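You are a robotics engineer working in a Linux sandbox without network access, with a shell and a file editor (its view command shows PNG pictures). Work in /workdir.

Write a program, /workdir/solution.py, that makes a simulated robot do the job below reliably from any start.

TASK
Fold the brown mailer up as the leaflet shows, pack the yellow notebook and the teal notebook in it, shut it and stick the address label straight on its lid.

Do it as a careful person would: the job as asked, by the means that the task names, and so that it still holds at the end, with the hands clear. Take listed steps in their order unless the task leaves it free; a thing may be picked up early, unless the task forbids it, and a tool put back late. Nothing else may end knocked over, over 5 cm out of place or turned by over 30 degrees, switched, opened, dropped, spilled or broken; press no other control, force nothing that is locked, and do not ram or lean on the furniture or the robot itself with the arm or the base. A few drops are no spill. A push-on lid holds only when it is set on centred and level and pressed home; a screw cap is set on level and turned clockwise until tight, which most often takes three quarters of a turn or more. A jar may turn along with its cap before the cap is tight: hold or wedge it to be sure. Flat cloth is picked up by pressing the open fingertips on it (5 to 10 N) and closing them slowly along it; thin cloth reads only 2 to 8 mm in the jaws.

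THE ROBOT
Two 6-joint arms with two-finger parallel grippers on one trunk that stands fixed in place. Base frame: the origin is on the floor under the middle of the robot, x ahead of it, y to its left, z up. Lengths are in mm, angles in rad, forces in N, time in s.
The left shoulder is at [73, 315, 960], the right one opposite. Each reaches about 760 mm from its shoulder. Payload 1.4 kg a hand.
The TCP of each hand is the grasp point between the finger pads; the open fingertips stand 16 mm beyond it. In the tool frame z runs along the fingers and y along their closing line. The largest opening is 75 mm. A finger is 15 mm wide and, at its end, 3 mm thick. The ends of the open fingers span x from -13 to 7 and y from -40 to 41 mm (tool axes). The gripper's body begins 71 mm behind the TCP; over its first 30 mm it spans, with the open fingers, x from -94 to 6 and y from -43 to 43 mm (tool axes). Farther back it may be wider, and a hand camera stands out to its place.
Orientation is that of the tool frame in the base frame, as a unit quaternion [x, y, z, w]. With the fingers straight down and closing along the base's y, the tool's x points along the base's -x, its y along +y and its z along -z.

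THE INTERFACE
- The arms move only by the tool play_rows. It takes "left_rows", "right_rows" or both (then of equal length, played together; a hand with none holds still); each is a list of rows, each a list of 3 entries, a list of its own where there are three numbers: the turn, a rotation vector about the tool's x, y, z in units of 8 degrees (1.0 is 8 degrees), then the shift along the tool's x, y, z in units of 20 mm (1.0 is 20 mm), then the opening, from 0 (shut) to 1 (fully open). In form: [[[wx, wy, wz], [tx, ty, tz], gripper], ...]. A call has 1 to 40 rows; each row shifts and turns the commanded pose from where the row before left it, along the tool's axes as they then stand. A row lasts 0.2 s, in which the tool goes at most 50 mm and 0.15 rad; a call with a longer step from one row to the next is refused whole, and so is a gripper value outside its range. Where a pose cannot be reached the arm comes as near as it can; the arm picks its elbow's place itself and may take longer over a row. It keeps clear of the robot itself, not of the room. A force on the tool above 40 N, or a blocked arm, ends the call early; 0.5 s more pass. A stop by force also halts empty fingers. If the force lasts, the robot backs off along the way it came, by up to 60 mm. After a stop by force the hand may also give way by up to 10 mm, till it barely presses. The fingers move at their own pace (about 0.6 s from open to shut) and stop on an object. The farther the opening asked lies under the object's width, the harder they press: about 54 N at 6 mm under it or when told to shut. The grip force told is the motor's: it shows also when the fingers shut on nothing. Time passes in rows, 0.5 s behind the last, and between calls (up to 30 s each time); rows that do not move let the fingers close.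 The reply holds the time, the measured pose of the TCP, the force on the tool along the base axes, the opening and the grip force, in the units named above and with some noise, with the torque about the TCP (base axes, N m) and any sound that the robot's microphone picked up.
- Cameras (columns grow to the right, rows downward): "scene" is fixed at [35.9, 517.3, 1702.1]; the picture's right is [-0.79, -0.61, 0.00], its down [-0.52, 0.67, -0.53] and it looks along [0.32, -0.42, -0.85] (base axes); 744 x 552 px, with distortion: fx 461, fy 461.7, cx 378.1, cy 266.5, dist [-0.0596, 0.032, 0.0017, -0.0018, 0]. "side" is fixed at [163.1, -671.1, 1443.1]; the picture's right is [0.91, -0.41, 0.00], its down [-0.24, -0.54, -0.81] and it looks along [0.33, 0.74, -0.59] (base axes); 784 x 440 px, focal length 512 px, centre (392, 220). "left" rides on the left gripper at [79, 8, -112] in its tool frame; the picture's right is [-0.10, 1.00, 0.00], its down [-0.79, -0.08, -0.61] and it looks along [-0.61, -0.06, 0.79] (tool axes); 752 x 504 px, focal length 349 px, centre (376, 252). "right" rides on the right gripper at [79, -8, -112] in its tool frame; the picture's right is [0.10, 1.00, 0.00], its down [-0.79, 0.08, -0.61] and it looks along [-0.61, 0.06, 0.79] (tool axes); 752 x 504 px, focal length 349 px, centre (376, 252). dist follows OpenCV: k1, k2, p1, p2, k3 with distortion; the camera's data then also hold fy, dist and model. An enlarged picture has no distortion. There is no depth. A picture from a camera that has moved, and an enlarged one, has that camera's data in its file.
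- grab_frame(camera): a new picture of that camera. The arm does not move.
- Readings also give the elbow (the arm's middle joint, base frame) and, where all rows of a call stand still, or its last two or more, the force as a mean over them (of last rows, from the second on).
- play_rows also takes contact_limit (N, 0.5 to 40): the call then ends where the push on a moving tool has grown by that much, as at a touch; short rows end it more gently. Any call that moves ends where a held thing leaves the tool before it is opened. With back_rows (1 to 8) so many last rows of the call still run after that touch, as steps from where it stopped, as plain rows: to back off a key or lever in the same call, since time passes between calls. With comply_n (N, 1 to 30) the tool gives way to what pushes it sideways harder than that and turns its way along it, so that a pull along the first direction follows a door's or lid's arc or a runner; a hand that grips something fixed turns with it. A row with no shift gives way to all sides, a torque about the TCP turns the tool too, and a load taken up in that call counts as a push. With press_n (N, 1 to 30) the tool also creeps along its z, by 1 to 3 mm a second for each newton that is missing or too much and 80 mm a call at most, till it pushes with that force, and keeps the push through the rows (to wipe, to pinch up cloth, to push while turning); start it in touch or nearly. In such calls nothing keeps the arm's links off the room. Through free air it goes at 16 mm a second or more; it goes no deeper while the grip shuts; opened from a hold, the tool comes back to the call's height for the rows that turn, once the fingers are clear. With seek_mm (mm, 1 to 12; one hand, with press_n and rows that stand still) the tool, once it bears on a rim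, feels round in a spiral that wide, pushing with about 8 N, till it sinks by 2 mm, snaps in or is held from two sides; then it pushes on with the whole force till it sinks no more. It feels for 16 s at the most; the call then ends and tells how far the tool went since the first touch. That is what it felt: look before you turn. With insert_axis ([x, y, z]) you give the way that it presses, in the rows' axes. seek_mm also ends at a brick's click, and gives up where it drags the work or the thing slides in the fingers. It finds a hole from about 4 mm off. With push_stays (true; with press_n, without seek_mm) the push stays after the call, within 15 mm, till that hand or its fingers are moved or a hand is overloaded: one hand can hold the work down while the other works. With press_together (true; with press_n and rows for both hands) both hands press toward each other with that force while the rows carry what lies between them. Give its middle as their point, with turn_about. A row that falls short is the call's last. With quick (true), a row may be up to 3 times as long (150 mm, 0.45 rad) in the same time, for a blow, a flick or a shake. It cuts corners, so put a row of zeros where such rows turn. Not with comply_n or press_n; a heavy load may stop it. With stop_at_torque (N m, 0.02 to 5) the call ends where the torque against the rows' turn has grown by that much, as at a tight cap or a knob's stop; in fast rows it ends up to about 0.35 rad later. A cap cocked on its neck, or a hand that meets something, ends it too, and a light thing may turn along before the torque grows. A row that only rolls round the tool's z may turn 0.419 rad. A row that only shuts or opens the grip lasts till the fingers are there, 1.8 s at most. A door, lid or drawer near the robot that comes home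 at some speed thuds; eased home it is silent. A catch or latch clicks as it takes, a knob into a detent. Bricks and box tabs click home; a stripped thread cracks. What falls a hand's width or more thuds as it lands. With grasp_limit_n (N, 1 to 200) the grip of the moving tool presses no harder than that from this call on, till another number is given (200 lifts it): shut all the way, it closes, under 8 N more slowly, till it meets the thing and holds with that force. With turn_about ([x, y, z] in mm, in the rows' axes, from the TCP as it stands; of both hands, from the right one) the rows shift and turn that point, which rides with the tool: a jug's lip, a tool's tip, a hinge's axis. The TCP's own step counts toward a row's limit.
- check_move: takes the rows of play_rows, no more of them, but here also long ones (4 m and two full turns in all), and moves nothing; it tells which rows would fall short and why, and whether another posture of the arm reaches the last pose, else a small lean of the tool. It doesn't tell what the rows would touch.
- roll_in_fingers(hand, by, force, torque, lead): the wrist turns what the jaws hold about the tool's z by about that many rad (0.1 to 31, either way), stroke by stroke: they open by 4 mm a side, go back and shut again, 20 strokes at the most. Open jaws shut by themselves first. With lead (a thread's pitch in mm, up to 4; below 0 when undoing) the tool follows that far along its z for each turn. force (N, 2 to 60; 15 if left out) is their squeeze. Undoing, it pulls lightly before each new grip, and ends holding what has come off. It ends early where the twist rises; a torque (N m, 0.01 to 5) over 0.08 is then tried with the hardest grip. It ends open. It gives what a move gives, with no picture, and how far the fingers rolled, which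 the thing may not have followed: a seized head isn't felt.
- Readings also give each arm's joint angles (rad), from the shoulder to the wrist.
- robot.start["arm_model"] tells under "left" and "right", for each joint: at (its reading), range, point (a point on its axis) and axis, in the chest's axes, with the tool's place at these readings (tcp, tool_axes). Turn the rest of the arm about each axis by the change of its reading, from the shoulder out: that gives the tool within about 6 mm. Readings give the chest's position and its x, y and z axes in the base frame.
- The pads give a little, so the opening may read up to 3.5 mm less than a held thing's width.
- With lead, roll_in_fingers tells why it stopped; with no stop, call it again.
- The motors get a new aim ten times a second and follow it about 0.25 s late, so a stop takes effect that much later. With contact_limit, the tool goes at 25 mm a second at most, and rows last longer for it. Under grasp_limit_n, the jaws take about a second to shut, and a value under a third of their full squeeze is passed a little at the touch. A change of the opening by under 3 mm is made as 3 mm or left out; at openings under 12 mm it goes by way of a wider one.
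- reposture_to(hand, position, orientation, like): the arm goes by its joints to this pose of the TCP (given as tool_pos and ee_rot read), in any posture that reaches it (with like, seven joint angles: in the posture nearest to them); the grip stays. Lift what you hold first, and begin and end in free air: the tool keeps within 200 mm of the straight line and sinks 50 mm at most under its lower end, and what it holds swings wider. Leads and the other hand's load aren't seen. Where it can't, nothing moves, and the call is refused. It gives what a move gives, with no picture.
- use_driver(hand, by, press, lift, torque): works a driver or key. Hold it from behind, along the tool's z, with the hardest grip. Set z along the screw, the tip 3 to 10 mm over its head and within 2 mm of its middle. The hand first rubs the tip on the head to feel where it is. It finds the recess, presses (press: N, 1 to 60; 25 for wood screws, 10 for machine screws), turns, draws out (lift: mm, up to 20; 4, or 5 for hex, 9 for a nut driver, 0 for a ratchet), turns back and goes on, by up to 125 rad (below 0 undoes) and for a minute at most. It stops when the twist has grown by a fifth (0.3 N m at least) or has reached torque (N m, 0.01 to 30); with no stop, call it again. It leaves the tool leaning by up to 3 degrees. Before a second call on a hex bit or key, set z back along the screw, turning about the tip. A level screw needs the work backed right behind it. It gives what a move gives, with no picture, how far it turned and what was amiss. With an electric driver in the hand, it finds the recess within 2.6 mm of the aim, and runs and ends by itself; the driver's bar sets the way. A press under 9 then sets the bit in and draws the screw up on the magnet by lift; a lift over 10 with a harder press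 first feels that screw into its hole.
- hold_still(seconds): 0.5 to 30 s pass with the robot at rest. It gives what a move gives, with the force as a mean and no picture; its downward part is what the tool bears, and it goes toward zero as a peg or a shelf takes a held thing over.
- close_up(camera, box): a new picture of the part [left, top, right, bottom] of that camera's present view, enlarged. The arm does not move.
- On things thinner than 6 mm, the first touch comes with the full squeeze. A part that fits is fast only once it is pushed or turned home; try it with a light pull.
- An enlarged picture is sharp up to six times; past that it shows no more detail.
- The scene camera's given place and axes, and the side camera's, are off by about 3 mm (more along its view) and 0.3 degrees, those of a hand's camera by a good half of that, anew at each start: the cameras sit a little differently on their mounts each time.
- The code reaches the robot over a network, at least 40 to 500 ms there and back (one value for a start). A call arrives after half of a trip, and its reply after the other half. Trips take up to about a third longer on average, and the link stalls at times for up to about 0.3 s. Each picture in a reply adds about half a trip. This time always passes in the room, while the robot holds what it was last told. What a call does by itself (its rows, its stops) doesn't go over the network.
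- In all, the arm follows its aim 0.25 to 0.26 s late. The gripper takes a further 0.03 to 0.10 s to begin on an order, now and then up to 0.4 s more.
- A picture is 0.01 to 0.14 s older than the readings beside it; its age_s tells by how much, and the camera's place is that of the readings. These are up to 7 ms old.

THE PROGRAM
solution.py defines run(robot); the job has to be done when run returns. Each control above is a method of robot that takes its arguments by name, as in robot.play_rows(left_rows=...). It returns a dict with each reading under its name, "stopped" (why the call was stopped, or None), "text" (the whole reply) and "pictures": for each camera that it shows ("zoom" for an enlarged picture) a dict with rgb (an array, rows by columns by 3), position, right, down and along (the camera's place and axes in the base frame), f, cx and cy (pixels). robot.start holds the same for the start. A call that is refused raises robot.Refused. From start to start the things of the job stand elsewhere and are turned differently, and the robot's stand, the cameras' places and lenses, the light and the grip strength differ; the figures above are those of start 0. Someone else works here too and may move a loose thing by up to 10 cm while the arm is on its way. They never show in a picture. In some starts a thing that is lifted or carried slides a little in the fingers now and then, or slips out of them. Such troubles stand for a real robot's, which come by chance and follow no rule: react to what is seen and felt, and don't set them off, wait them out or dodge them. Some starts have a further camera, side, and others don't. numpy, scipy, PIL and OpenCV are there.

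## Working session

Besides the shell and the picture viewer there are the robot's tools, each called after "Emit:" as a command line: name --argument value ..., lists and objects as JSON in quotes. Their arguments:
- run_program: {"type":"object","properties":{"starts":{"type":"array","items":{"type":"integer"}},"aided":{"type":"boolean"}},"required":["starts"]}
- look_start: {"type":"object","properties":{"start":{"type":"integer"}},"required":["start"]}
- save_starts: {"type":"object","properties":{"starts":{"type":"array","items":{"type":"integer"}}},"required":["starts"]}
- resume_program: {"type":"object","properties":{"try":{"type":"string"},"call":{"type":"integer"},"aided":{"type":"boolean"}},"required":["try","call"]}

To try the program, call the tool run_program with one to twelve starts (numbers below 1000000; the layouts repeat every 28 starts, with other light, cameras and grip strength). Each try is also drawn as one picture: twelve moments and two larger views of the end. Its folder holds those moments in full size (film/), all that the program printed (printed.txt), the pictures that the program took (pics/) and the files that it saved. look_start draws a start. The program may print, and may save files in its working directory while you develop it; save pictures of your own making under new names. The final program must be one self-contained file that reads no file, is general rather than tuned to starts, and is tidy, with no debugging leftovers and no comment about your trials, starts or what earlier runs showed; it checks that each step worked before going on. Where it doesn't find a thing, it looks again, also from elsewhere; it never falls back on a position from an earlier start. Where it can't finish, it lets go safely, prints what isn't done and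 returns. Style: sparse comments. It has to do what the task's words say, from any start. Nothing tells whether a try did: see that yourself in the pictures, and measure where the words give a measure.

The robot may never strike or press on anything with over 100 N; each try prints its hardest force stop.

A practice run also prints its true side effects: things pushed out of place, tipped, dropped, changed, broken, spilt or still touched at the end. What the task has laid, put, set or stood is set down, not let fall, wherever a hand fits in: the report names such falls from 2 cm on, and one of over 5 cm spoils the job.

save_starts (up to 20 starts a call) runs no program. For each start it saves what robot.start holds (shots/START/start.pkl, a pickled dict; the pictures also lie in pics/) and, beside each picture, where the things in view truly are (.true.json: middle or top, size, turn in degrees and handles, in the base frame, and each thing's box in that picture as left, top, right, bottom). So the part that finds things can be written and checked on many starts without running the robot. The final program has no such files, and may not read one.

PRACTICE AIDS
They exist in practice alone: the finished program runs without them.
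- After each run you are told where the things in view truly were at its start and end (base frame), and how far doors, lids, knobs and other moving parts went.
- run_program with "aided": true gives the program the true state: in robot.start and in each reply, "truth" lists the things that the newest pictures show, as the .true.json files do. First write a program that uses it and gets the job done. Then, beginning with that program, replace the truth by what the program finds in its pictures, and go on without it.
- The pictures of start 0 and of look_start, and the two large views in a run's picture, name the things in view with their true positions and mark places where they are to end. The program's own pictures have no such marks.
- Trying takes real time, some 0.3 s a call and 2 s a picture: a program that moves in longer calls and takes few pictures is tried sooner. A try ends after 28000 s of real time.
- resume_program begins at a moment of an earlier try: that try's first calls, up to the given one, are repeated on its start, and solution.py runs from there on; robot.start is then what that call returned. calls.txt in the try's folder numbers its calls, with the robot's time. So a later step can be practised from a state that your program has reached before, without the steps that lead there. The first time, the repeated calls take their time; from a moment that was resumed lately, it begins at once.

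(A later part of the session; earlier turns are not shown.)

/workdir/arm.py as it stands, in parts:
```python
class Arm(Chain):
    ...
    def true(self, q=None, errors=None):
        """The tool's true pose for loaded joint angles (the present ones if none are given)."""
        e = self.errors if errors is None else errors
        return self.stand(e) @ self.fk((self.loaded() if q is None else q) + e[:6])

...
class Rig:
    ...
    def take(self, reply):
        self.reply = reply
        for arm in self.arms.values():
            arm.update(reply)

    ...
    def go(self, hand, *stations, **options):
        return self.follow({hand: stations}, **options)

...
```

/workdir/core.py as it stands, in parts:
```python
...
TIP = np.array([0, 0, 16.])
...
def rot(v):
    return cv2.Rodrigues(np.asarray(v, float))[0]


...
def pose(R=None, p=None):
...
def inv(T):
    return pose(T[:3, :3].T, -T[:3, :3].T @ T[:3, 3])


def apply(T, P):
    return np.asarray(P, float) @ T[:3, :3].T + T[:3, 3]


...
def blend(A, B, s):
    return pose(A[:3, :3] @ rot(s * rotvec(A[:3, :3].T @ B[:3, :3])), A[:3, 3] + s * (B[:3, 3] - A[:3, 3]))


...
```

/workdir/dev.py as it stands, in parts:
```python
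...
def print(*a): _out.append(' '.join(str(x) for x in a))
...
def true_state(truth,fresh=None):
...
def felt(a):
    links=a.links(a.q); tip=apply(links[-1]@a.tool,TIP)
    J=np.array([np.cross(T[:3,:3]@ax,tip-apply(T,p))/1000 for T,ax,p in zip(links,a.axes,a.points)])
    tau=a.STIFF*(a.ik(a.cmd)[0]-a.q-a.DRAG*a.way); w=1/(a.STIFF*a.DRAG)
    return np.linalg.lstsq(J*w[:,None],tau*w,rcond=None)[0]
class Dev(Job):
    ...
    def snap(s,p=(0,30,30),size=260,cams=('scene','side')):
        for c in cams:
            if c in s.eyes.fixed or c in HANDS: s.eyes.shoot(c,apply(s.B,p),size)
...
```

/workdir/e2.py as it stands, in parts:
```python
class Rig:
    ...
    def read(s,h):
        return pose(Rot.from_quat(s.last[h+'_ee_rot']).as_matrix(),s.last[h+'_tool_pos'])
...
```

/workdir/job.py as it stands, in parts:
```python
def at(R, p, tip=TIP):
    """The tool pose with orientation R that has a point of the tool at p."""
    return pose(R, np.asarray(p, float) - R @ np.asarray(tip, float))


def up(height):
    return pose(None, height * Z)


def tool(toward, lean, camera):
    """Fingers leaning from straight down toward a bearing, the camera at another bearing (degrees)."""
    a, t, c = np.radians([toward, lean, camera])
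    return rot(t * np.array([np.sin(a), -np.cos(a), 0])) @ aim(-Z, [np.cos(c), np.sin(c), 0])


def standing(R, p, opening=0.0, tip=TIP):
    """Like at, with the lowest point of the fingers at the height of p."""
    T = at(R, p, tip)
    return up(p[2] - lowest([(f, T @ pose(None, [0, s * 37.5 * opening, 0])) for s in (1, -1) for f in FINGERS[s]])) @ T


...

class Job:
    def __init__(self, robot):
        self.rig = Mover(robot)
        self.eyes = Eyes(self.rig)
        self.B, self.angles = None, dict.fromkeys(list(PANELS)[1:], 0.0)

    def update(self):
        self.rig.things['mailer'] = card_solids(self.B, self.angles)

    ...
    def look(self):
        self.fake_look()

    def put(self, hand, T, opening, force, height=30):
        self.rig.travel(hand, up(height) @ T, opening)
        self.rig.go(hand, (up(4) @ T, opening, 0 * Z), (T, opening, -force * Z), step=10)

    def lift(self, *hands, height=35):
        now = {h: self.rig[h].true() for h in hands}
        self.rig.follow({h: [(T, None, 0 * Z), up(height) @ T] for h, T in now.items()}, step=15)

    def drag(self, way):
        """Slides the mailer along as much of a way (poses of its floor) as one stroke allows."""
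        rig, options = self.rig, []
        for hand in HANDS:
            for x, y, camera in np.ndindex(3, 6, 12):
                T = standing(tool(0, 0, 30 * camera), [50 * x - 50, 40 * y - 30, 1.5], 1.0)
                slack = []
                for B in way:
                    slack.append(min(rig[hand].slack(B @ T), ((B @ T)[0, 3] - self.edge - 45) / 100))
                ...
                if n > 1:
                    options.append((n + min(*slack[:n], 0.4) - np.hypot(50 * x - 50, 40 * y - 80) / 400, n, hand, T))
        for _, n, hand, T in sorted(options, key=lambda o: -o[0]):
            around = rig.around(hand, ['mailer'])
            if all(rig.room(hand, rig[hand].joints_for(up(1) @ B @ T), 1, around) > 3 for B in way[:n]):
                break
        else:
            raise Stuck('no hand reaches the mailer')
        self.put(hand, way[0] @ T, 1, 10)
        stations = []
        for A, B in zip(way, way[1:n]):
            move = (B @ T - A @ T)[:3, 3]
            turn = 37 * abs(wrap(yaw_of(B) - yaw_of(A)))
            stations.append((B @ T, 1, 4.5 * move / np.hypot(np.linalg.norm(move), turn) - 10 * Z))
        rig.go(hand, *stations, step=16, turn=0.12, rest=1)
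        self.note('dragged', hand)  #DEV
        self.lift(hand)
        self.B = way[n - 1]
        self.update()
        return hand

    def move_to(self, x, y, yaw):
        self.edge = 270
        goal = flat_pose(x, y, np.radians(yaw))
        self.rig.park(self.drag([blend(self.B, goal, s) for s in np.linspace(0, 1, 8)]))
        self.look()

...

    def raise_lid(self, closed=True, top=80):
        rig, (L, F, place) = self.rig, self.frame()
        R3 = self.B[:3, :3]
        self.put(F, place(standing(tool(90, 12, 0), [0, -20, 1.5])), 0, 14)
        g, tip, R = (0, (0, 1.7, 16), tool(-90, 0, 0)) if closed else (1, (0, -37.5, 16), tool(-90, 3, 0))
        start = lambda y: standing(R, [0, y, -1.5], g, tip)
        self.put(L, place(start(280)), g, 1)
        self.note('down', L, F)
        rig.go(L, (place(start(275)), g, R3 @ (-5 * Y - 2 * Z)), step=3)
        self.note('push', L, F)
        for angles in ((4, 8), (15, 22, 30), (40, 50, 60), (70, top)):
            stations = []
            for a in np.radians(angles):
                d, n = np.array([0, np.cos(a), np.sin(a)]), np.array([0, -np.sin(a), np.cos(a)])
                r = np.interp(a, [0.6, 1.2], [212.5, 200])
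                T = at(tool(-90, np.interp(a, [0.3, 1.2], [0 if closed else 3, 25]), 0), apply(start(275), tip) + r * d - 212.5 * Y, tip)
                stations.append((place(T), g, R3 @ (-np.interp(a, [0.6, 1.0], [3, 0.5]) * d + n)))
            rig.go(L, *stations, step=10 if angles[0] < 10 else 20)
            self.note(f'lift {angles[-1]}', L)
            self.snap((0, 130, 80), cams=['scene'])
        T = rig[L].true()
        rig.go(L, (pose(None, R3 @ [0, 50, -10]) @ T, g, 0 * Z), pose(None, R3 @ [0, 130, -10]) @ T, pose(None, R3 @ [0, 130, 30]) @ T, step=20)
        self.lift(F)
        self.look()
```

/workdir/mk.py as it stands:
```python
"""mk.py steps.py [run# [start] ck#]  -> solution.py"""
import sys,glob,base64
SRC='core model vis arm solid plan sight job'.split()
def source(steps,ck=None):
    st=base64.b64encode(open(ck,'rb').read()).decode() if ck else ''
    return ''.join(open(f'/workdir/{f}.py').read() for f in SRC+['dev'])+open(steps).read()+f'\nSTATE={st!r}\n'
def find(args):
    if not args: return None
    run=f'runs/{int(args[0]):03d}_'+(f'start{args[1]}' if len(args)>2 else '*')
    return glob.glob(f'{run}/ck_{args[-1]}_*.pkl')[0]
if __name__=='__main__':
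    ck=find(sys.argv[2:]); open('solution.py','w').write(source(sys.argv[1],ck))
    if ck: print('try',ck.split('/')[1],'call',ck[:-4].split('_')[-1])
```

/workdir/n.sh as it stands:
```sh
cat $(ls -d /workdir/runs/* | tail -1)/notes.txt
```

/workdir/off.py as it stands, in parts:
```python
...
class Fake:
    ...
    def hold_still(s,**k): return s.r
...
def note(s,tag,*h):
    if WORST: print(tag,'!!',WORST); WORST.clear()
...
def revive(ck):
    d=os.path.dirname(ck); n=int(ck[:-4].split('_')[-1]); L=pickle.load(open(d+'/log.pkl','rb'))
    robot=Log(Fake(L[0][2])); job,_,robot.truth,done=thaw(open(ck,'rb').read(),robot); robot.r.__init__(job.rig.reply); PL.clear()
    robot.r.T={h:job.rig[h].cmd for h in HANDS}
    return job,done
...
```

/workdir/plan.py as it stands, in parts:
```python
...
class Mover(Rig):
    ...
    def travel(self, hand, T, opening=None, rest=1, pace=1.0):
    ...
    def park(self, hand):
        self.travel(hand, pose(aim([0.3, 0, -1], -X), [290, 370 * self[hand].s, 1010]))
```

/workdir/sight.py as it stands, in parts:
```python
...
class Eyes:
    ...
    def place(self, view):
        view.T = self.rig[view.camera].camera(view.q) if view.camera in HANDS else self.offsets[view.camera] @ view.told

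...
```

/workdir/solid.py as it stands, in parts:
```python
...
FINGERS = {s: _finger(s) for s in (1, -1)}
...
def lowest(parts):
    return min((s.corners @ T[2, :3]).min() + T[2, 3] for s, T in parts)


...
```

```bash
cd /workdir && python - <<'E'
s=open('job.py').read()
a=s.index("    def raise_lid(")
s=s[:a]+'''    def stations(self, frame, path):
        return [(frame(T), 0, frame(np.eye(4))[:3, :3] @ f) for T, f in path]

    def flick_lid(self, top=38):
        rig, (L, F, place) = self.rig, self.frame()
        frame = lambda T: place(pose(None, 62.5 * Y) @ T)
        self.put(F, place(standing(tool(90, 12, 0), [0, -20, 1.5])), 0, 14)
        path = [(pusher(a, 212.5, 0, np.interp(a, [0, 30], [0, 15])), bearing(a, 4, 1.0 * (a > 0)) - 2 * Z * (a == 0)) for a in (0, 4, 10, 18, 28, top)]
        self.put(L, frame(pose(None, 5 * Y) @ path[0][0]), 0, 1)
        rig.go(L, *self.stations(frame, path[:1]), step=3)
        self.note('push', L, F)
        rig.go(L, *self.stations(frame, path[1:]), step=40)
        self.note('lift', L)
        T = rig[L].true()
        away = self.B[:3, 1]
        rig.go(L, (pose(None, 70 * away) @ T, 0, 0 * Z), pose(None, 70 * away + 30 * Z) @ T, step=25)
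        self.lift(F)
        self.look()

    def fold_front(self):
        rig, (L, F, place) = self.rig, self.frame()
        beta = np.radians(self.angles['back'])
        R3 = self.B[:3, :3]
        frame = lambda T: place(pose(rot(Z * np.pi), -62.5 * Y) @ T)
        press = lambda z: place(standing(tool(-90, 15, 0), [0, 62.5 + 70, z]))
        rig.travel(L, press(70 * np.tan(beta) + 25), 0)
        rig.go(L, press(6), (press(1.5), 0, -2 * Z), step=8)
        self.note('seesaw', L); self.snap((0, -60, 20), 160)
        lean = 38
        first = pusher(12, 48, 11, lean, 180)
        rig.travel(F, frame(pose(None, [0, 25, 25]) @ first), 0)
        rig.go(F, frame(pose(None, [0, 25, 0]) @ first), frame(first), step=10)
        self.note('under', F); self.snap((0, -60, 20), 160)
        hold = place(standing(tool(-90, 25, 0), [0, 5, 1.5]))
        rig.go(L, (press(20), 0, 0 * Z), press(70 * np.tan(beta) + 15), up(45) @ hold, up(15) @ hold, (hold, 0, -18 * Z), step=10)
        self.note('held', L, F); self.snap((0, -60, 20), 160)
        for angles in ((20, 30, 45), (60, 75, 90), (105, 120, 135), (150, 160, 168)):
            path = [(pusher(a, 48, 11, np.interp(a, [45, 120], [lean, 25]), 180), bearing(a, 0.5, 5)) for a in angles]
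            rig.go(F, *self.stations(frame, path), step=8)
            self.note(f'at {angles[-1]}', F); self.snap((0, -60, 20), 160, ['side'])
        path = [(pusher(a, 48, 11, 25, 180), 0 * Z) for a in (150, 120, 90, 70)]
        rig.go(F, *self.stations(frame, path), step=15)
        self.lift(F, L, height=60)
        self.look()
'''
s=s.replace('''class Job:''','''def radial(angle):
    """Along a flap folded by an angle about the x axis, and square to it in the way it folds."""
    c, s = np.cos(np.radians(angle)), np.sin(np.radians(angle))
    return np.array([0, c, s]), np.array([0, -s, c])


def bearing(angle, inward, forward):
    along, square = radial(angle)
    return forward * square - inward * along


def pusher(angle, length, depth, lean, camera=0, x=0.0):
    """Shut fingers behind such a flap, reaching in under its edge by depth."""
    along, square = radial(angle)
    gape = np.radians(max(0, 83 - lean - angle))
    p = x * X + (length - depth * np.cos(gape)) * along - (1.5 + depth * np.sin(gape)) * square
    R = tool(-90, lean, camera)
    T = at(R, p, [0, -2.5 * np.sign(R[1, 1]), 16])
    return up(max(0, -1.5 - lowest([(FINGERS[s][0], T) for s in (1, -1)]))) @ T


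class Job:''')
s=s.replace("frame(np.eye(4))[:3, :3] @ f)","(frame(pose(None, f)) - frame(np.eye(4)))[:3, 3])")
open('job.py','w').write(s)
E
cat > st.py <<'E'
STEPS=['calibrate','fake_survey','move_to(410,-20,180)','flick_lid','fold_front']
E
python - <<'E'
import sys; sys.argv=['x']
__name__='x'
exec(open('off.py').read())
job,done=revive(mk.find(['22','3'])); job.flick_lid(); job.note('a'); job.angles['back']=15; job.update(); job.fold_front(); job.note('b')
E
python mk.py st.py 22 3
```

```text
under !! {'left holder': -22.1}
at 45 !! {'left holder': -4.1}
try 022_start2 call 58
```

```bash
cd /workdir && python - <<'E'
s=open('job.py').read()
s=s.replace("pose(rot(Z * np.pi), -62.5 * Y)","pose(rot(Z * np.pi), [50, -62.5, 0])").replace("tool(-90, 25, 0), [0, 5, 1.5]","tool(-90, 25, 0), [45, 5, 1.5]")
open('job.py','w').write(s)
E
cat > t16.py <<'E'
__name__='x'
exec(open('off.py').read())
job,done=revive(mk.find(['22','3'])); job.flick_lid(); job.note('a'); job.angles['back']=15; job.update(); job.fold_front(); job.note('b')
E
python t16.py; python mk.py st.py 22 3
```

```text
under !! {'left holder': -16.3}
at 45 !! {'left holder': 8.2}
try 022_start2 call 58
```

```bash
cd /workdir && python - <<'E'
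s=open('job.py').read()
s=s.replace("pose(rot(Z * np.pi), [50, -62.5, 0])","pose(rot(Z * np.pi), [30, -62.5, 0])").replace("tool(-90, 25, 0), [45, 5, 1.5]","tool(-90, 25, 0), [30, 5, 1.5]")
s=s.replace("def move_to(self, x, y, yaw):","def move_to(self, x, y, yaw, force=10):").replace("self.drag([blend(self.B, goal, s) for s in np.linspace(0, 1, 8)])","self.drag([blend(self.B, goal, s) for s in np.linspace(0, 1, 8)], force)")
s=s.replace("def drag(self, way):","def drag(self, way, force):").replace("way[0] @ T, 1, 10)","way[0] @ T, 1, force)").replace("4.5 * move / np.hypot(np.linalg.norm(move), turn) - 10 * Z","force * (0.45 * move / np.hypot(np.linalg.norm(move), turn) - Z)")
open('job.py','w').write(s)
E
cat > st.py <<'E'
STEPS=['calibrate','fake_survey','move_to(410,-20,180)','move_to(395,-80,183,5)','flick_lid','fold_front']
E
sed -i 's/job.flick_lid()/job.move_to(400,-60,180); job.flick_lid()/' t16.py; python t16.py; python mk.py st.py 22 3
```

```text
push !! {'right slack': -1.2, 'right feeder': 4.5}
try 022_start2 call 58
```

Emit:
resume_program --try "022_start2" --call 58 --aided true

```text
start 2: the program ran to its end; ended at 183 s after 43 calls; force stops 0; side effects: none; picture: runs/023_start2/film.png
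truly, at the start (base frame, mm): brown mailer middle [470.0, 18.0, 761.0], turned 169.0 degrees; yellow notebook middle [559.0, 251.0, 815.0], turned 0.0 degrees; brown mailer inside top [470.0, 14.0, 763.0], turned 169.0 degrees; teal notebook middle [550.0, 196.0, 815.0], turned 0.0 degrees; address label middle [411.0, -460.0, 835.0], turned -84.0 degrees; brown mailer right front ear middle [366.0, 124.0, 761.0], turned to -0.0 degrees (shut 90.0, open 0.0); brown mailer right inner wall middle [297.0, 50.0, 761.0], turned to 0.0 degrees (shut 90.0, open 0.0); brown mailer right wall top middle [323.0, 45.0, 761.0], turned to 0.0 degrees (shut 90.0, open 0.0); brown mailer right outer wall middle [350.0, 40.0, 761.0], turned to 0.0 degrees (shut 90.0, open 0.0); brown mailer right lid wing middle [336.0, -134.0, 761.0], turned to 0.0 degrees (shut 90.0, open 0.0); brown mailer right back ear middle [335.0, -44.0, 761.0], turned to 0.0 degrees (shut 90.0, open 0.0); brown mailer lid middle [439.0, -151.0, 761.0], turned to -0.0 degrees (shut 90.0, open 0.0); brown mailer front wall middle [486.0, 102.0, 761.0], turned to 0.0 degrees (shut 90.0, open 0.0); brown mailer tuck flap middle [424.0, -231.0, 761.0], turned to -0.0 degrees (shut 90.0, open 0.0); brown mailer back wall middle [454.0, -68.0, 761.0], turned to -0.0 degrees (shut 90.0, open 0.0); sample holder middle [554.0, 224.0, 776.0], turned -99.0 degrees
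truly, at the end (base frame, mm): brown mailer middle [413.0, -51.0, 761.0], turned 177.0 degrees; yellow notebook middle [559.0, 251.0, 815.0], turned 0.0 degrees; brown mailer inside top [413.0, -55.0, 763.0], turned 177.0 degrees; teal notebook middle [550.0, 196.0, 815.0], turned 0.0 degrees; address label middle [411.0, -460.0, 835.0], turned -84.0 degrees; brown mailer back wall middle [409.0, -138.0, 761.0], turned to -0.0 degrees (shut 90.0, open 0.0); brown mailer front wall middle [417.0, 35.0, 762.0], turned to 0.0 degrees (shut 90.0, open 0.0); brown mailer right outer wall middle [291.0, -46.0, 762.0], turned to 0.0 degrees (shut 90.0, open 0.0); brown mailer right back ear middle [287.0, -131.0, 762.0], turned to 0.0 degrees (shut 90.0, open 0.0); brown mailer right wall top middle [263.0, -45.0, 762.0], turned to -0.0 degrees (shut 90.0, open 0.0); brown mailer right front ear middle [295.0, 39.0, 762.0], turned to 0.0 degrees (shut 90.0, open 0.0); brown mailer right inner wall middle [237.0, -44.0, 762.0], turned to -0.0 degrees (shut 90.0, open 0.0); brown mailer lid middle [405.0, -223.0, 762.0], turned to 0.0 degrees (shut 90.0, open 0.0); brown mailer left outer wall middle [535.0, -57.0, 762.0], turned to 0.0 degrees (shut 90.0, open 0.0); brown mailer right lid wing middle [301.0, -221.0, 762.0], turned to 0.0 degrees (shut 90.0, open 0.0); brown mailer left front ear middle [539.0, 28.0, 762.0], turned to 0.0 degrees (shut 90.0, open 0.0)
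truly, parts that move: brown mailer right front ear turns from 90 (shut) to 0 (open) degrees: -0 at the start, -0 to -0 on the way, 0 at the end; brown mailer right inner wall turns from 90 (shut) to 0 (open) degrees: 0 at the start, 0 to 0 on the way, -0 at the end; brown mailer right wall top turns from 90 (shut) to 0 (open) degrees: 0 at the start, 0 to 0 on the way, -0 at the end; brown mailer right outer wall turns from 90 (shut) to 0 (open) degrees: 0 at the start, 0 to 0 on the way, 0 at the end; brown mailer right lid wing turns from 90 (shut) to 0 (open) degrees: 0 at the start, 0 to 0 on the way, 0 at the end; brown mailer right back ear turns from 90 (shut) to 0 (open) degrees: 0 at the start, 0 to 0 on the way, 0 at the end; brown mailer lid turns from 90 (shut) to 0 (open) degrees: -0 at the start, -0 to 0.4 on the way, 0 at the end; brown mailer front wall turns from 90 (shut) to 0 (open) degrees: 0 at the start, 0 to 0 on the way, 0 at the end
```

```bash
cd /workdir && sh n.sh
```

```text
== move_to(395,-80,183,5)
dragged #61 t=123 B=(410.2,-47.7,177.4)  |r e=[-0.1  0.2 -0.3] F=[ 0.7  2.2 -5.5] w=75
done 14s #66 t=131 B=(410.3,-47.5,177.4) 
== flick_lid
push #71 t=143 B=(410.2,-47.7,177.4)  |r e=[ 1.7 -3.5  0.3] F=[-0.4 -3.  -2.8] w=0 |l e=[ 2.5 -3.9 -3.7] F=[ -0.1   0.2 -14.8] w=0
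lift #72 t=145 B=(410.2,-47.7,177.4) tuck=1 |r e=[  1.  -16.   -0.5] F=[-0.  -0.3  0.2] w=0
done 21s #77 t=151 B=(410.2,-47.7,177.4) 
== fold_front
seesaw #79 t=155 B=(410.2,-47.7,177.4)  |r e=[ 1.3  2.2 -0.6] F=[-0.2 -0.2 -2.3] w=0
under #83 t=159 B=(410.2,-47.7,177.4)  |l e=[-1.3 -6.1 -0.1] F=[-0.   2.1 -2. ] w=0
held #86 t=166 B=(409.2,-51.1,177.6)  |r e=[ 7.1 10.7 -3.9] F=[ -0.5  -1.3 -20.1] w=0 |l e=[ 0.3 -3.1 -0.6] F=[-0.3  0.9 -0.6] w=0
at 45 #89 t=169 B=(409.2,-51.1,177.6)  |l e=[-5.2 21.2 22.6] F=[ 0.1 -0.1 -0. ] w=0
at 90 #91 t=171 B=(409.2,-51.1,177.6)  |l e=[-3.9 22.3 12.7] F=[ 0.   0.3 -0.7] w=0
at 135 #93 t=174 B=(409.2,-51.1,177.6)  |l e=[ 1.8  7.3 -6. ] F=[-0.2  0.2 -0.2] w=0
at 168 #95 t=176 B=(409.2,-51.1,177.6)  |l e=[ 4.3 -7.6 -6.7] F=[-0.4  1.3 -3.9] w=0
done 44s #101 t=183 B=(409.2,-51.1,177.6) 
```

```bash
cd /workdir && grep -l -i drag e*.py; cat e6.py | head -30; cat runs/01[1-4]*/notes.txt 2>/dev/null | head -30
```

```text
e7.py
exp.py
def body(robot):
    rig=setup(robot); pics=robot.start['pictures']
    B=truB(rig)
    def shot():
        return zoom(robot,'scene',apply(B,[0,-10,30]),150,pics)
    RL=aim(lean(X,25),-X)
    L0=B@rest_on(RL,[-65,35,0],0,z=1.5); up=lambda d:pose(None,d*Z)
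    rig.swing({'left':(up(80)@L0,0)})
    rig.go('left',up(10)@L0,rest=1); say(rig,'above','left')
    rig.go('left',L0,(L0,0,[0,0,-14]),step=4,rest=1); say(rig,'hold','left')
    for name,RR,g,tip in (('pad8',aim(lean(Y,8),X),1,(0,37.5,16)),('flat',aim(lean(Y,-5),Y if 0 else -Y),0,(-6,0,16)),('spat',aim(lean(Y,66),X),1,(0,39,16))):
        B=truB(rig)
        R0=rest_on(RR,[55,-115,0],g,tip); dz=apply(R0,tip)[2]
        print(name,rig['right'].slack(B@R0),dz)
        rig.swing({'right':(up(70)@B@R0,g)}); 
        rig.go('right',up(8)@B@R0,rest=1); say(rig,'above','right')
        rig.go('right',(B@R0,g,[0,0,-1]),step=3,rest=1); say(rig,'down','right')
        E=rest_on(RR,[55,-110,0],g,tip)
        rig.go('right',(B@E,g,B[:3,:3]@[0,5,-1]),step=2,rest=2); say(rig,'in','right')
        def arc(a):
            d=np.array([0,-np.cos(np.radians(a)),np.sin(np.radians(a))])
            return (B@at(RR,[55,-62.5,dz]+47.5*d,tip),g,B[:3,:3]@(-5*d))
        for a in (5,10,20,40):
            rig.go('right',arc(a),step=2,rest=1); say(rig,f'arc {a}','right')
        shot()
        rig.go('right',(B@at(RR,[55,-125,40],tip),g,[0,0,0]),B@at(RR,[55,-125,90],tip)); say(rig,'off')
        if tru(rig.reply)[1].get('front',0)>5: break
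0.5095724233891896
hold t=6 B=[450, 13, 761, -83, 0]  |l err=[-2.6  4.3 -2.7] F=[-0.  -0.2 -6.9] w=0
drag 10 t=7 B=[450, 13, 761, -83, 0]  |l err=[ 6.3  3.8 -2.3] F=[-1.  -0.3 -7.2] w=0
drag 20 t=8 B=[450, 13, 761, -83, 0]  |l err=[14.5  3.8 -1.8] F=[-1.9 -0.3 -7.3] w=0
drag 30 t=9 B=[449, 13, 761, -83, 0]  |l err=[22.   3.7 -1.8] F=[-2.9 -0.2 -6.6] w=0
drag 40 t=10 B=[442, 13, 761, -83, 0]  |l err=[23.6  3.1 -1.5] F=[-3.1 -0.4 -6.6] w=0
drag 50 t=11 B=[436, 12, 761, -83, 0]  |l err=[25.7  2.7 -1.5] F=[-3.2 -0.4 -6.8] w=0
drag 60 t=12 B=[428, 12, 761, -83, 0]  |l err=[25.5  2.4 -1.7] F=[-3.2 -0.6 -6.8] w=0
drag 70 t=14 B=[420, 11, 761, -83, 0]  |l err=[25.7  2.4 -1.4] F=[-3.2 -0.7 -7. ] w=0
drag 80 t=15 B=[411, 11, 761, -84, 0]  |l err=[25.6  1.9 -1.5] F=[-3.3 -0.6 -6.8] w=0
drag 90 t=16 B=[403, 10, 761, -84, 0]  |l err=[25.7  1.6 -1.5] F=[-3.4 -0.5 -6.5] w=0
drag 100 t=17 B=[395, 10, 761, -84, 0]  |l err=[26.2  1.7 -1.2] F=[-3.4 -0.6 -6.9] w=0
drag 110 t=18 B=[386, 10, 761, -84, 0]  |l err=[25.5  1.6 -1.2] F=[-3.4 -0.5 -6.5] w=0
drag 120 t=19 B=[378, 9, 761, -84, 0]  |l err=[25.9  1.4 -1.7] F=[-3.4 -0.6 -6.7] w=0
drag 130 t=20 B=[369, 9, 762, -84, 0]  |l err=[25.1  1.1 -1.2] F=[-3.4 -0.6 -6.7] w=0
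drag 140 t=21 B=[361, 8, 762, -84, 0]  |l err=[25.4  1.  -1.1] F=[-3.4 -0.5 -6.9] w=0
drag 150 t=22 B=[352, 8, 761, -84, 0]  |l err=[25.   0.8 -0.9] F=[-3.5 -0.5 -6.7] w=0
up t=26 B=[351, 8, 762, -84, 0] 
hold t=29 B=[351, 8, 761, -84, 0]  |l err=[-5.5  2.7 -1.5] F=[  0.4  -0.4 -11.9] w=75
0.6251929352447401
under t=34 B=[351, 8, 761, -84, 0]  |r err=[-21.9 -21.4  74.2] F=[ 49.4   9.2 -42.3] w=75
arc -10 t=37 B=[351, 8, 761, -84, 0]  |r err=[-22.7 -25.7  72.5] F=[ 48.6   9.  -41.2] w=75
arc 0 t=38 B=[351, 8, 761, -84, 0]  |r err=[-22.3 -25.   73. ] F=[ 50.1   8.8 -42.9] w=75
arc 10 t=40 B=[351, 8, 761, -84, 0]  |r err=[-22.3 -24.   73.8] F=[ 50.7   9.  -43.6] w=75
arc 20 t=42 B=[351, 8, 761, -84, 0]  |r err=[-22.9 -22.3  74.1] F=[ 49.5   9.4 -42.2] w=75
arc 30 t=44 B=[351, 8, 761, -84, 0]  |r err=[-22.7 -21.3  74. ] F=[ 49.    9.3 -41.2] w=75
arc 0 t=46 B=[351, 8, 761, -84, 0]  |r err=[-23.6 -23.9  73.8] F=[ 50.1   9.2 -42.6] w=75
arc 45 t=49 B=[351, 8, 761, -84, 0]  |r err=[-21.7 -21.1  74.4] F=[ 47.9   9.2 -39.2] w=75
arc 60 t=51 B=[352, 8, 761, -84, 0]  |r err=[-21.4 -22.6  74. ] F=[ 46.4   9.  -37.1] w=75
arc 30 t=52 B=[352, 8, 761, -84, 0]  |r err=[-22.5 -24.1  74.1] F=[ 48.9   9.3 -40.9] w=75
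```

```bash
cd /workdir && cat > st.py <<'E'
STEPS=['calibrate','fake_survey','move_to(410,-20,180)','x1']
def x1(s):
    rig=s.rig; T0=rig.robot.truth
    def now():
        r=rig.robot; B,A=true_state(r.truth,r.fresh); s.B=s.G@B; s.update(); return A
    sg=1
    for name,g,R,force,step,ff in (('open',1,tool(0,0,0),6,16,1),('open slow',1,tool(0,0,0),6,5,1),('open lean',1,tool(180,20,0),6,16,1),('open lean slow',1,tool(180,20,0),6,5,1),('shut',0,tool(0,0,0),6,16,1),('shut slow',0,tool(0,0,0),6,5,1),('shut lean',0,tool(-90,20,0),6,16,1),('open 2N',1,tool(0,0,0),2.5,10,1)):
        now(); B=s.B; T=B@standing(R,[10,60,1.5],g); s.put('right',T,g,force); d=B[:3,1]*sg
        rig.go('right',(T,g,force*(.45*d-Z)),(pose(None,50*d)@T,g,force*(.45*d-Z)),step=step,rest=1)
        now(); a=rig['right']; print(name,'card',(inv(B)@s.B)[:2,3],'hand',(a.true()-T)[:3,3]@B[:3,:3],'F',felt(a)@B[:3,:3]); s.lift('right',height=20); sg=-sg
    rig.park('right'); now()
    L,F,place=s.frame(); R3=s.B[:3,:3]
    s.put(F, place(standing(tool(90, 12, 0), [0, -20, 1.5])), 0, 14); now()
    for g,lean,N,step in ((0,0,3,8),(0,0,6,8),(0,8,3,8),(1,3,3,8),(1,3,6,8),(1,0,3,8),(1,8,3,8),(1,3,3,18),(1,-3,3,8)):
        tip=(0,-37.5,16) if g else (0,1.7,16)
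        start=lambda y:standing(tool(-90,lean,0),[20,y,-1.5],g,tip)
        if g and lean<3: start=lambda y:at(tool(-90,lean,35),[20,y,-1.5],tip)
        if g and lean<3: continue
        s.put(L,place(start(280)),g,1,height=15)
        rig.go(L,(place(start(275)),g,R3@(-(N+2)*Y-2*Z)),step=3)
        e=(apply(rig[L].true(),tip)-apply(rig[L].goal,tip))@R3
        rig.go(L,*[(place(pose(None,212.5*(radial(a)[0]-Y))@start(275)),g,R3@bearing(a,N,.7)) for a in (4,8)],step=step)
        out=[]
        for k in range(7):
            A=now(); out.append((round(rig.reply['t'],1),round(A['back']),round(A['lid'])))
            if A['back']<1.5: break
            rig.take(rig.robot.hold_still(seconds=.5))
        print(g,lean,N,step,e,out[0],out[-1],len(out))
        T=rig[L].true(); rig.go(L,(pose(None,R3@[0,25,0])@T,g,0*Z),step=12); now()
Dev.x1=x1
E
python off.py st.py 22 3 | tail -1; python mk.py st.py 22 3
```

```text
== x1 1.6s cpu, t=232
try 022_start2 call 58
```

Emit:
resume_program --try "022_start2" --call 58 --aided true

```text
start 2: the program ran to its end; ended at 299 s after 120 calls; force stops 0; side effects: sampler is still touched; picture: runs/024_start2/film.png
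truly, at the start (base frame, mm): brown mailer middle [470.0, 18.0, 761.0], turned 169.0 degrees; yellow notebook middle [559.0, 251.0, 815.0], turned 0.0 degrees; brown mailer inside top [470.0, 14.0, 763.0], turned 169.0 degrees; teal notebook middle [550.0, 196.0, 815.0], turned 0.0 degrees; address label middle [411.0, -460.0, 835.0], turned -84.0 degrees; brown mailer right front ear middle [366.0, 124.0, 761.0], turned to -0.0 degrees (shut 90.0, open 0.0); brown mailer right inner wall middle [297.0, 50.0, 761.0], turned to 0.0 degrees (shut 90.0, open 0.0); brown mailer right wall top middle [323.0, 45.0, 761.0], turned to 0.0 degrees (shut 90.0, open 0.0); brown mailer right outer wall middle [350.0, 40.0, 761.0], turned to 0.0 degrees (shut 90.0, open 0.0); brown mailer right lid wing middle [336.0, -134.0, 761.0], turned to 0.0 degrees (shut 90.0, open 0.0); brown mailer right back ear middle [335.0, -44.0, 761.0], turned to 0.0 degrees (shut 90.0, open 0.0); brown mailer lid middle [439.0, -151.0, 761.0], turned to -0.0 degrees (shut 90.0, open 0.0); brown mailer front wall middle [486.0, 102.0, 761.0], turned to 0.0 degrees (shut 90.0, open 0.0); brown mailer tuck flap middle [424.0, -231.0, 761.0], turned to -0.0 degrees (shut 90.0, open 0.0); brown mailer back wall middle [454.0, -68.0, 761.0], turned to -0.0 degrees (shut 90.0, open 0.0); sample holder middle [554.0, 224.0, 776.0], turned -99.0 degrees
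truly, at the end (base frame, mm): brown mailer middle [428.0, -7.0, 761.0], turned -178.0 degrees; yellow notebook middle [559.0, 251.0, 815.0], turned 0.0 degrees; brown mailer inside top [428.0, -11.0, 763.0], turned -178.0 degrees; teal notebook middle [550.0, 196.0, 815.0], turned 0.0 degrees; address label middle [411.0, -460.0, 835.0], turned -84.0 degrees; brown mailer tuck flap middle [438.0, -260.0, 762.0], turned to 0.9 degrees (shut 90.0, open 0.0); brown mailer front wall middle [425.0, 79.0, 762.0], turned to 0.0 degrees (shut 90.0, open 0.0); brown mailer lid middle [435.0, -178.0, 762.0], turned to -0.1 degrees (shut 90.0, open 0.0); brown mailer back wall middle [432.0, -94.0, 762.0], turned to 0.2 degrees (shut 90.0, open 0.0); brown mailer right lid wing middle [331.0, -185.0, 762.0], turned to 0.1 degrees (shut 90.0, open 0.0); brown mailer right outer wall middle [306.0, -12.0, 762.0], turned to 0.0 degrees (shut 90.0, open 0.0); brown mailer left outer wall middle [551.0, -2.0, 762.0], turned to 0.0 degrees (shut 90.0, open 0.0); brown mailer right front ear middle [303.0, 73.0, 762.0], turned to 0.0 degrees (shut 90.0, open 0.0); brown mailer left front ear middle [547.0, 83.0, 762.0], turned to 0.0 degrees (shut 90.0, open 0.0); brown mailer right wall top middle [278.0, -13.0, 762.0], turned to -0.0 degrees (shut 90.0, open 0.0); brown mailer left wall top middle [578.0, -1.0, 762.0], turned to -0.0 degrees (shut 90.0, open 0.0)
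truly, parts that move: brown mailer right front ear turns from 90 (shut) to 0 (open) degrees: -0 at the start, -0 to -0 on the way, 0 at the end; brown mailer right inner wall turns from 90 (shut) to 0 (open) degrees: 0 at the start, 0 to 0 on the way, -0 at the end; brown mailer right wall top turns from 90 (shut) to 0 (open) degrees: 0 at the start, 0 to 0 on the way, -0 at the end; brown mailer right outer wall turns from 90 (shut) to 0 (open) degrees: 0 at the start, 0 to 0 on the way, 0 at the end; brown mailer right lid wing turns from 90 (shut) to 0 (open) degrees: 0 at the start, 0 to 0.1 on the way, 0.1 at the end; brown mailer right back ear turns from 90 (shut) to 0 (open) degrees: 0 at the start, 0 to 0.1 on the way, 0.1 at the end; brown mailer lid turns from 90 (shut) to 0 (open) degrees: -0 at the start, -0.1 to 4.4 on the way, -0.1 at the end; brown mailer front wall turns from 90 (shut) to 0 (open) degrees: 0 at the start, 0 to 0 on the way, 0 at the end
```

```bash
cd /workdir && sh n.sh
```

```text
== x1
open card [-0.2 29.2] hand [ 1.2 50.4 -1.2] F [ 0.1  2.7 -6.1]
open slow card [  0.9 -34.8] hand [ -1.5 -50.   -0.4] F [ 0.1 -2.8 -6.2]
open lean card [ 0.5 26.5] hand [ 3.7 49.7 -0.9] F [-0.7  2.8 -7.4]
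open lean slow card [ -2.7 -34.8] hand [  1.1 -50.6  -1. ] F [-0.3 -2.9 -6.7]
shut card [ 2.5 30. ] hand [ 0.7 46.5 -1.2] F [-0.3  3.4 -6.9]
shut slow card [ -0.6 -38. ] hand [ -1.3 -48.3  -0.8] F [ 0.  -3.2 -7. ]
shut lean card [ 1.8 37.6] hand [ 2.7 45.7 -1.6] F [-0.3  4.1 -5.7]
open 2N card [ -0.5 -18. ] hand [ -1.8 -50.   -0.2] F [ 0.2 -1.3 -2.5]
0 0 3 8 [ 1.4 -4.1  0. ] (194.8, 4, 4) (202.3, 4, 4) 7
0 0 6 8 [ 1.4 -4.8  0.3] (210.4, 4, 4) (217.9, 4, 4) 7
0 8 3 8 [ 2.  -4.3  0.2] (226.2, 4, 4) (233.8, 4, 4) 7
1 3 3 8 [ 2.5 -4.5 -0.3] (241.9, 4, 4) (249.5, 4, 4) 7
1 3 6 8 [ 0.8 -5.7  0.2] (257.3, 4, 4) (264.9, 4, 4) 7
1 8 3 8 [1.2 0.7 0.1] (272.7, 4, 4) (280.3, 4, 4) 7
1 3 3 18 [ 1.8 -1.9  0.2] (287.6, 4, 4) (295.1, 4, 4) 7
done 222s #178 t=299 B=(424.2,-6.8,-177.5) 
```

```bash
cd /workdir && cat > st.py <<'E'
STEPS=['calibrate','fake_survey','move_to(410,-20,180)','x1']
def x1(s):
    rig=s.rig
    def now():
        r=rig.robot; B,A=true_state(r.truth,r.fresh); s.B=s.G@B; s.update(); return A
    L,F,place=s.frame(); R3=s.B[:3,:3]
    s.put(F, place(standing(tool(90, 12, 0), [20, -20, 1.5])), 0, 25); now()
    for name,g,R in (('shut',0,tool(0,0,0)),('open',1,tool(0,0,0)),('shut lean',0,tool(-90,20,0))):
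        T=place(standing(R,[20,150,1.5],g)); s.put(L,T,g,5); out=[]
        for k in (1,2,3,4):
            rig.go(L,pose(None,R3@[0,15*k,0])@T,step=5); a=rig[L]; out+=[round(((a.true()-T)[:3,3]@R3)[1]),(felt(a)@R3)[1:],(a.force@R3)[1:]]
        print(name,*out); s.lift(L,height=20)
    s.note('end'); 
    for N,step in ((6,8),):
        path=[(pusher(a,212.5,0,np.interp(a,[0,30],[0,15])),bearing(a,N,1.0*(a>0))-2*Z*(a==0)) for a in (0,4,8,12,16,20,26,32,38)]
        frame=lambda T:place(pose(None,[20,62.5,0])@T)
        s.put(L,frame(pose(None,5*Y)@path[0][0]),0,1)
        for p in path:
            rig.go(L,*s.stations(frame,[p]),step=step); s.note('lid',L)
        T=rig[L].true(); rig.go(L,(pose(None,R3@[0,70,0])@T,0,0*Z),step=12); now()
    s.lift(F); rig.park(F); rig.park(L); s.look()
    s.put(L, place(standing(tool(-90, 25, 0), [50, -15, 1.5])), 0, 28); now()
    frame=lambda T:place(pose(rot(Z*np.pi),[50,-62.5,0])@T)
    for N in (9,13):
        path=[(pusher(a,48,0,0,180),bearing(a,N,np.interp(a,[0,12],[0,3.5]))-2*Z*(a==0)) for a in (0,5,10,15,20,30,40)]
        s.put(F,frame(pose(None,5*Y)@path[0][0]),0,1)
        for p in path:
            rig.go(F,*s.stations(frame,[p]),step=2); s.note('front',F)
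        T=rig[F].true(); rig.go(F,(pose(None,R3@[0,-25,0])@T,0,0*Z),step=12)
        if now()['front']>4: break
    s.note('end')
Dev.x1=x1
E
python off.py st.py 22 3 | tail -3; python mk.py st.py 22 3
```

```text
open 14 [ 0.  -5.5] [-0.7  1. ] 29 [ 0.  -5.5] [-0.7  1. ] 44 [ 0.  -5.5] [-0.7  1. ] 59 [ 0.  -5.5] [-0.7  1. ]
shut lean 14 [ 0.1 -5.6] [-0.7  1. ] 29 [ 0.1 -5.6] [-0.7  1. ] 44 [ 0.1 -5.6] [-0.7  1. ] 59 [ 0.1 -5.6] [-0.7  1. ]
== x1 1.2s cpu, t=214
try 022_start2 call 58
```

Emit:
resume_program --try "022_start2" --call 58 --aided true

```text
start 2: the program ran to its end; ended at 222 s after 63 calls; force stops 0; side effects: sampler is still touched; picture: runs/025_start2/film.png
truly, at the start (base frame, mm): brown mailer middle [470.0, 18.0, 761.0], turned 169.0 degrees; yellow notebook middle [559.0, 251.0, 815.0], turned 0.0 degrees; brown mailer inside top [470.0, 14.0, 763.0], turned 169.0 degrees; teal notebook middle [550.0, 196.0, 815.0], turned 0.0 degrees; address label middle [411.0, -460.0, 835.0], turned -84.0 degrees; brown mailer right front ear middle [366.0, 124.0, 761.0], turned to -0.0 degrees (shut 90.0, open 0.0); brown mailer right inner wall middle [297.0, 50.0, 761.0], turned to 0.0 degrees (shut 90.0, open 0.0); brown mailer right wall top middle [323.0, 45.0, 761.0], turned to 0.0 degrees (shut 90.0, open 0.0); brown mailer right outer wall middle [350.0, 40.0, 761.0], turned to 0.0 degrees (shut 90.0, open 0.0); brown mailer right lid wing middle [336.0, -134.0, 761.0], turned to 0.0 degrees (shut 90.0, open 0.0); brown mailer right back ear middle [335.0, -44.0, 761.0], turned to 0.0 degrees (shut 90.0, open 0.0); brown mailer lid middle [439.0, -151.0, 761.0], turned to -0.0 degrees (shut 90.0, open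 0.0); brown mailer front wall middle [486.0, 102.0, 761.0], turned to 0.0 degrees (shut 90.0, open 0.0); brown mailer tuck flap middle [424.0, -231.0, 761.0], turned to -0.0 degrees (shut 90.0, open 0.0); brown mailer back wall middle [454.0, -68.0, 761.0], turned to -0.0 degrees (shut 90.0, open 0.0); sample holder middle [554.0, 224.0, 776.0], turned -99.0 degrees
truly, at the end (base frame, mm): brown mailer middle [431.0, -10.0, 761.0], turned 175.0 degrees; yellow notebook middle [559.0, 251.0, 815.0], turned 0.0 degrees; brown mailer inside top [431.0, -14.0, 763.0], turned 175.0 degrees; teal notebook middle [550.0, 196.0, 815.0], turned 0.0 degrees; address label middle [411.0, -460.0, 835.0], turned -84.0 degrees; brown mailer right outer wall middle [309.0, 1.0, 762.0], turned to 0.0 degrees (shut 90.0, open 0.0); brown mailer front wall middle [439.0, 76.0, 764.0], turned to 7.0 degrees (shut 90.0, open 0.0); brown mailer right front ear middle [317.0, 86.0, 764.0], turned to 0.0 degrees (shut 90.0, open 0.0); brown mailer right wall top middle [282.0, 4.0, 762.0], turned to -0.0 degrees (shut 90.0, open 0.0); brown mailer back wall middle [424.0, -96.0, 761.0], turned to -0.0 degrees (shut 90.0, open 0.0); brown mailer right back ear middle [302.0, -84.0, 762.0], turned to 0.0 degrees (shut 90.0, open 0.0); brown mailer right inner wall middle [255.0, 6.0, 762.0], turned to -0.0 degrees (shut 90.0, open 0.0); brown mailer left outer wall middle [553.0, -21.0, 762.0], turned to 0.0 degrees (shut 90.0, open 0.0); brown mailer lid middle [416.0, -180.0, 768.0], turned to 6.0 degrees (shut 90.0, open 0.0); brown mailer left front ear middle [561.0, 64.0, 764.0], turned to 0.0 degrees (shut 90.0, open 0.0); brown mailer right lid wing middle [312.0, -174.0, 768.0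], turned to 0.0 degrees (shut 90.0, open 0.0)
truly, parts that move: brown mailer right front ear turns from 90 (shut) to 0 (open) degrees: -0 at the start, -0 to -0 on the way, 0 at the end; brown mailer right inner wall turns from 90 (shut) to 0 (open) degrees: 0 at the start, 0 to 0 on the way, -0 at the end; brown mailer right wall top turns from 90 (shut) to 0 (open) degrees: 0 at the start, 0 to 0 on the way, -0 at the end; brown mailer right outer wall turns from 90 (shut) to 0 (open) degrees: 0 at the start, 0 to 0 on the way, 0 at the end; brown mailer right lid wing turns from 90 (shut) to 0 (open) degrees: 0 at the start, 0 to 0 on the way, 0 at the end; brown mailer right back ear turns from 90 (shut) to 0 (open) degrees: 0 at the start, 0 to 0 on the way, 0 at the end; brown mailer lid turns from 90 (shut) to 0 (open) degrees: -0 at the start, -0 to 28.7 on the way, 6 at the end; brown mailer front wall turns from 90 (shut) to 0 (open) degrees: 0 at the start, 0 to 22.4 on the way, 7 at the end
```

```bash
cd /workdir && sh n.sh
```

```text
== x1
shut 3 [ 2.  -4.6] [-5.9  3.6] 11 [ 3.7 -4.4] [-3.8  3.7] 26 [ 3.8 -4.3] [-4.5  2.6] 43 [ 3.4 -4.2] [-5.7  2.3]
open 3 [ 1.9 -5.1] [-7.6  3. ] 9 [ 3.6 -5.3] [-3.8  4.3] 25 [ 3.2 -5.6] [-5.9  4.9] 38 [ 4.  -5.2] [-4.1  5.5]
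shut lean 8 [ 2.5 -3.3] [-2.6  3.2] 20 [ 3.3 -2.3] [-3.4  2.1] 35 [ 3.1 -3. ] [-4.6  2.2] 50 [ 3.4 -2.6] [-3.1  2.2]
end #81 t=155 B=(427.2,-8.6,175.1) 
lid #84 t=159 B=(427.2,-8.6,175.1)  |r e=[ 2.1 -4.6  0.3] F=[-0.5 -5.2 -2.8] w=0
lid #85 t=161 B=(427.2,-8.6,175.1) lid=2 back=2 |r e=[ 2.3 -5.8 -0.4] F=[-0.2 -5.7  1. ] w=0
lid #86 t=162 B=(427.2,-8.6,175.1) lid=4 back=4 |r e=[ 2.  -6.5 -1.1] F=[-0.2 -5.6  1. ] w=0
lid #87 t=163 B=(427.2,-8.6,175.1) lid=7 back=6 |r e=[ 2.7 -6.1 -0.4] F=[-0.3 -5.6  0. ] w=0
lid #88 t=164 B=(427.2,-8.6,175.1) lid=9 tuck=2 back=8 |r e=[ 2.9 -6.4 -1. ] F=[-0.2 -5.4  0.7] w=0
lid #89 t=165 B=(427.2,-8.6,175.1) lid=11 back=10 |r e=[ 2.  -6.7 -0.8] F=[-0.2 -5.4 -0. ] w=0
lid #90 t=167 B=(427.2,-8.6,175.1) lid=15 tuck=3 back=13 |r e=[ 2.1 -6.2 -2.6] F=[-0.1 -4.9  0.3] w=0
lid #91 t=168 B=(427.2,-8.6,175.1) lid=21 back=14 |r e=[ 2.5 -6.  -2.7] F=[-0.2 -4.2  0.1] w=0
lid #92 t=170 B=(427.2,-8.6,175.1) lid=29 |r e=[ 2.1 -7.3 -3.3] F=[-0.2 -3.3 -0.1] w=0
front #103 t=195 B=(427.2,-8.6,175.1) lid=6 tuck=1 back=0 |l e=[-1.   4.5  0.1] F=[-0.2  8.6 -2.2] w=0
front #104 t=196 B=(427.2,-8.6,175.1) front=3 |l e=[-1.3  4.7 -1.3] F=[0.  8.8 1.1] w=0
front #105 t=198 B=(427.2,-8.6,175.1) front=9 |l e=[-1.2  4.7 -0.8] F=[-0.   9.1  1.9] w=0
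front #106 t=199 B=(427.2,-8.6,175.1) front=10 |l e=[-1.5  4.9 -3.1] F=[0.2 9.2 3.2] w=0
front #107 t=201 B=(427.2,-8.6,175.1) front=12 |l e=[-1.4  4.2 -6. ] F=[0.3 9.4 3.5] w=0
front #108 t=202 B=(427.2,-8.6,175.1) front=15 |l e=[ -1.8   1.5 -11.3] F=[0.5 9.3 3.8] w=0
front #109 t=204 B=(427.2,-8.6,175.1) front=19 |l e=[ -1.4  -2.1 -14.6] F=[0.7 9.6 3.4] w=0
front #113 t=210 B=(427.2,-8.8,175.1) front=4 |l e=[0.  6.5 0.2] F=[-0.  12.6 -1.2] w=0
front #114 t=211 B=(427.2,-8.8,175.1) front=10 |l e=[-0.6  6.9  1.9] F=[-0.3 12.9 -0.4] w=0
front #115 t=213 B=(427.2,-9.0,175.3) front=12 |l e=[-0.2  7.1 -0.3] F=[-0.1 12.9  1.1] w=0
front #116 t=214 B=(427.2,-9.2,175.3) front=15 |l e=[-0.5  6.6 -2.3] F=[-0.2 13.1  1.1] w=0
front #117 t=215 B=(427.2,-9.5,175.1) front=16 |l e=[-0.3  6.2 -5.1] F=[-0.1 12.9  1.2] w=0
front #118 t=217 B=(427.2,-9.6,175.1) front=17 |l e=[ -0.3   3.2 -11.9] F=[ 0.4 12.9  2.2] w=0
front #119 t=219 B=(427.2,-9.6,175.1) front=22 |l e=[  0.   -0.2 -15.2] F=[ 0.6 12.6  1.1] w=0
end #120 t=220 B=(427.2,-9.6,175.1) front=7
done 130s #121 t=222 B=(427.2,-9.6,175.1) 
```

```bash
cd /workdir
cat > st.py <<'E'
STEPS=['calibrate','fake_survey','move_to(410,-20,180)','move_to(395,-80,183,5)','x1']
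def x1(s):
    rig=s.rig
    def now():
        r=rig.robot; B,A=true_state(r.truth,r.fresh); s.B=s.G@B; s.angles.update(A); s.update(); return A
    L,F,place=s.frame(); R3=s.B[:3,:3]
    s.put(L, place(standing(tool(-90, 25, 0), [40, -5, 1.5])), 0, 25); now()
    frame=lambda T:place(pose(rot(Z*np.pi),[40,-62.5,0])@T)
    path=[(pusher(a,48,0,np.interp(a,[10,40],[0,12]),180),bearing(a,np.interp(a,[15,40],[9,6]),np.interp(a,[0,13],[0,6.3]))-2*Z*(a==0)) for a in (0,5,10,15,20,30,42)]
    s.put(F,frame(pose(None,5*Y)@path[0][0]),0,1)
    rig.go(F,*s.stations(frame,path[:1]),step=3); rig.go(F,*s.stations(frame,path[1:]),step=4); s.note('pry',F)
    T=rig[F].true(); rig.go(F,(pose(None,R3@[0,-15,-3])@T,0,0*Z),pose(None,R3@[0,-28,0])@T,step=8); a0=now()['front']; s.note('off')
    def sweep(a0,groups):
        lean=lambda a:np.interp(a,[45,120],[35,25])
        first=pusher(a0,48,10,lean(a0),180)
        rig.go(F,frame(pose(None,[0,15,0])@first),frame(first),step=8)
        for angles in groups:
            rig.go(F,*s.stations(frame,[(pusher(a,48,10,lean(a),180),bearing(a,1,6.5)) for a in angles]),step=8,rest=1)
            a=now()['front']; f=felt(rig[F])@frame(np.eye(4))[:3,:3]; al,sq=radial(a); p=apply(inv(frame(np.eye(4)))@rig[F].true(),TIP)
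            s.note(f'at {angles[-1]} R={f@sq:.1f} N={-f@al:.1f} r={p@al:.0f} s={p@sq:.1f}',F)
        s.snap((0,-50,20),150,['side'])
        rig.go(F,*s.stations(frame,[(pusher(a,48,10,lean(a),180),0*Z) for a in np.linspace(a,.57*a-15,4)]),step=12)
        s.note('rest')
    sweep(a0,((a0+10,45),(60,),(75,90),(105,),(120,),(135,),(150,),(160,),(168,)))
    s.lift(F,height=70); rig.park(F)
    # reverse push from inside, with F holding nothing: L holds floor
    for a in (60,40,15):
        T=lambda a:frame(at(tool(90,0,180),-50*X+42*radial(a)[0]+4.5*radial(a)[1]))
        s.lift(L,height=60); rig.park(L) if a==60 else None
        break
    s.look()
Dev.x1=x1
E
python off.py st.py 23 4 | grep -v ^at; python mk.py st.py 23 4
```

```text
== x1 0.7s cpu, t=177
try 023_start2 call 66
```

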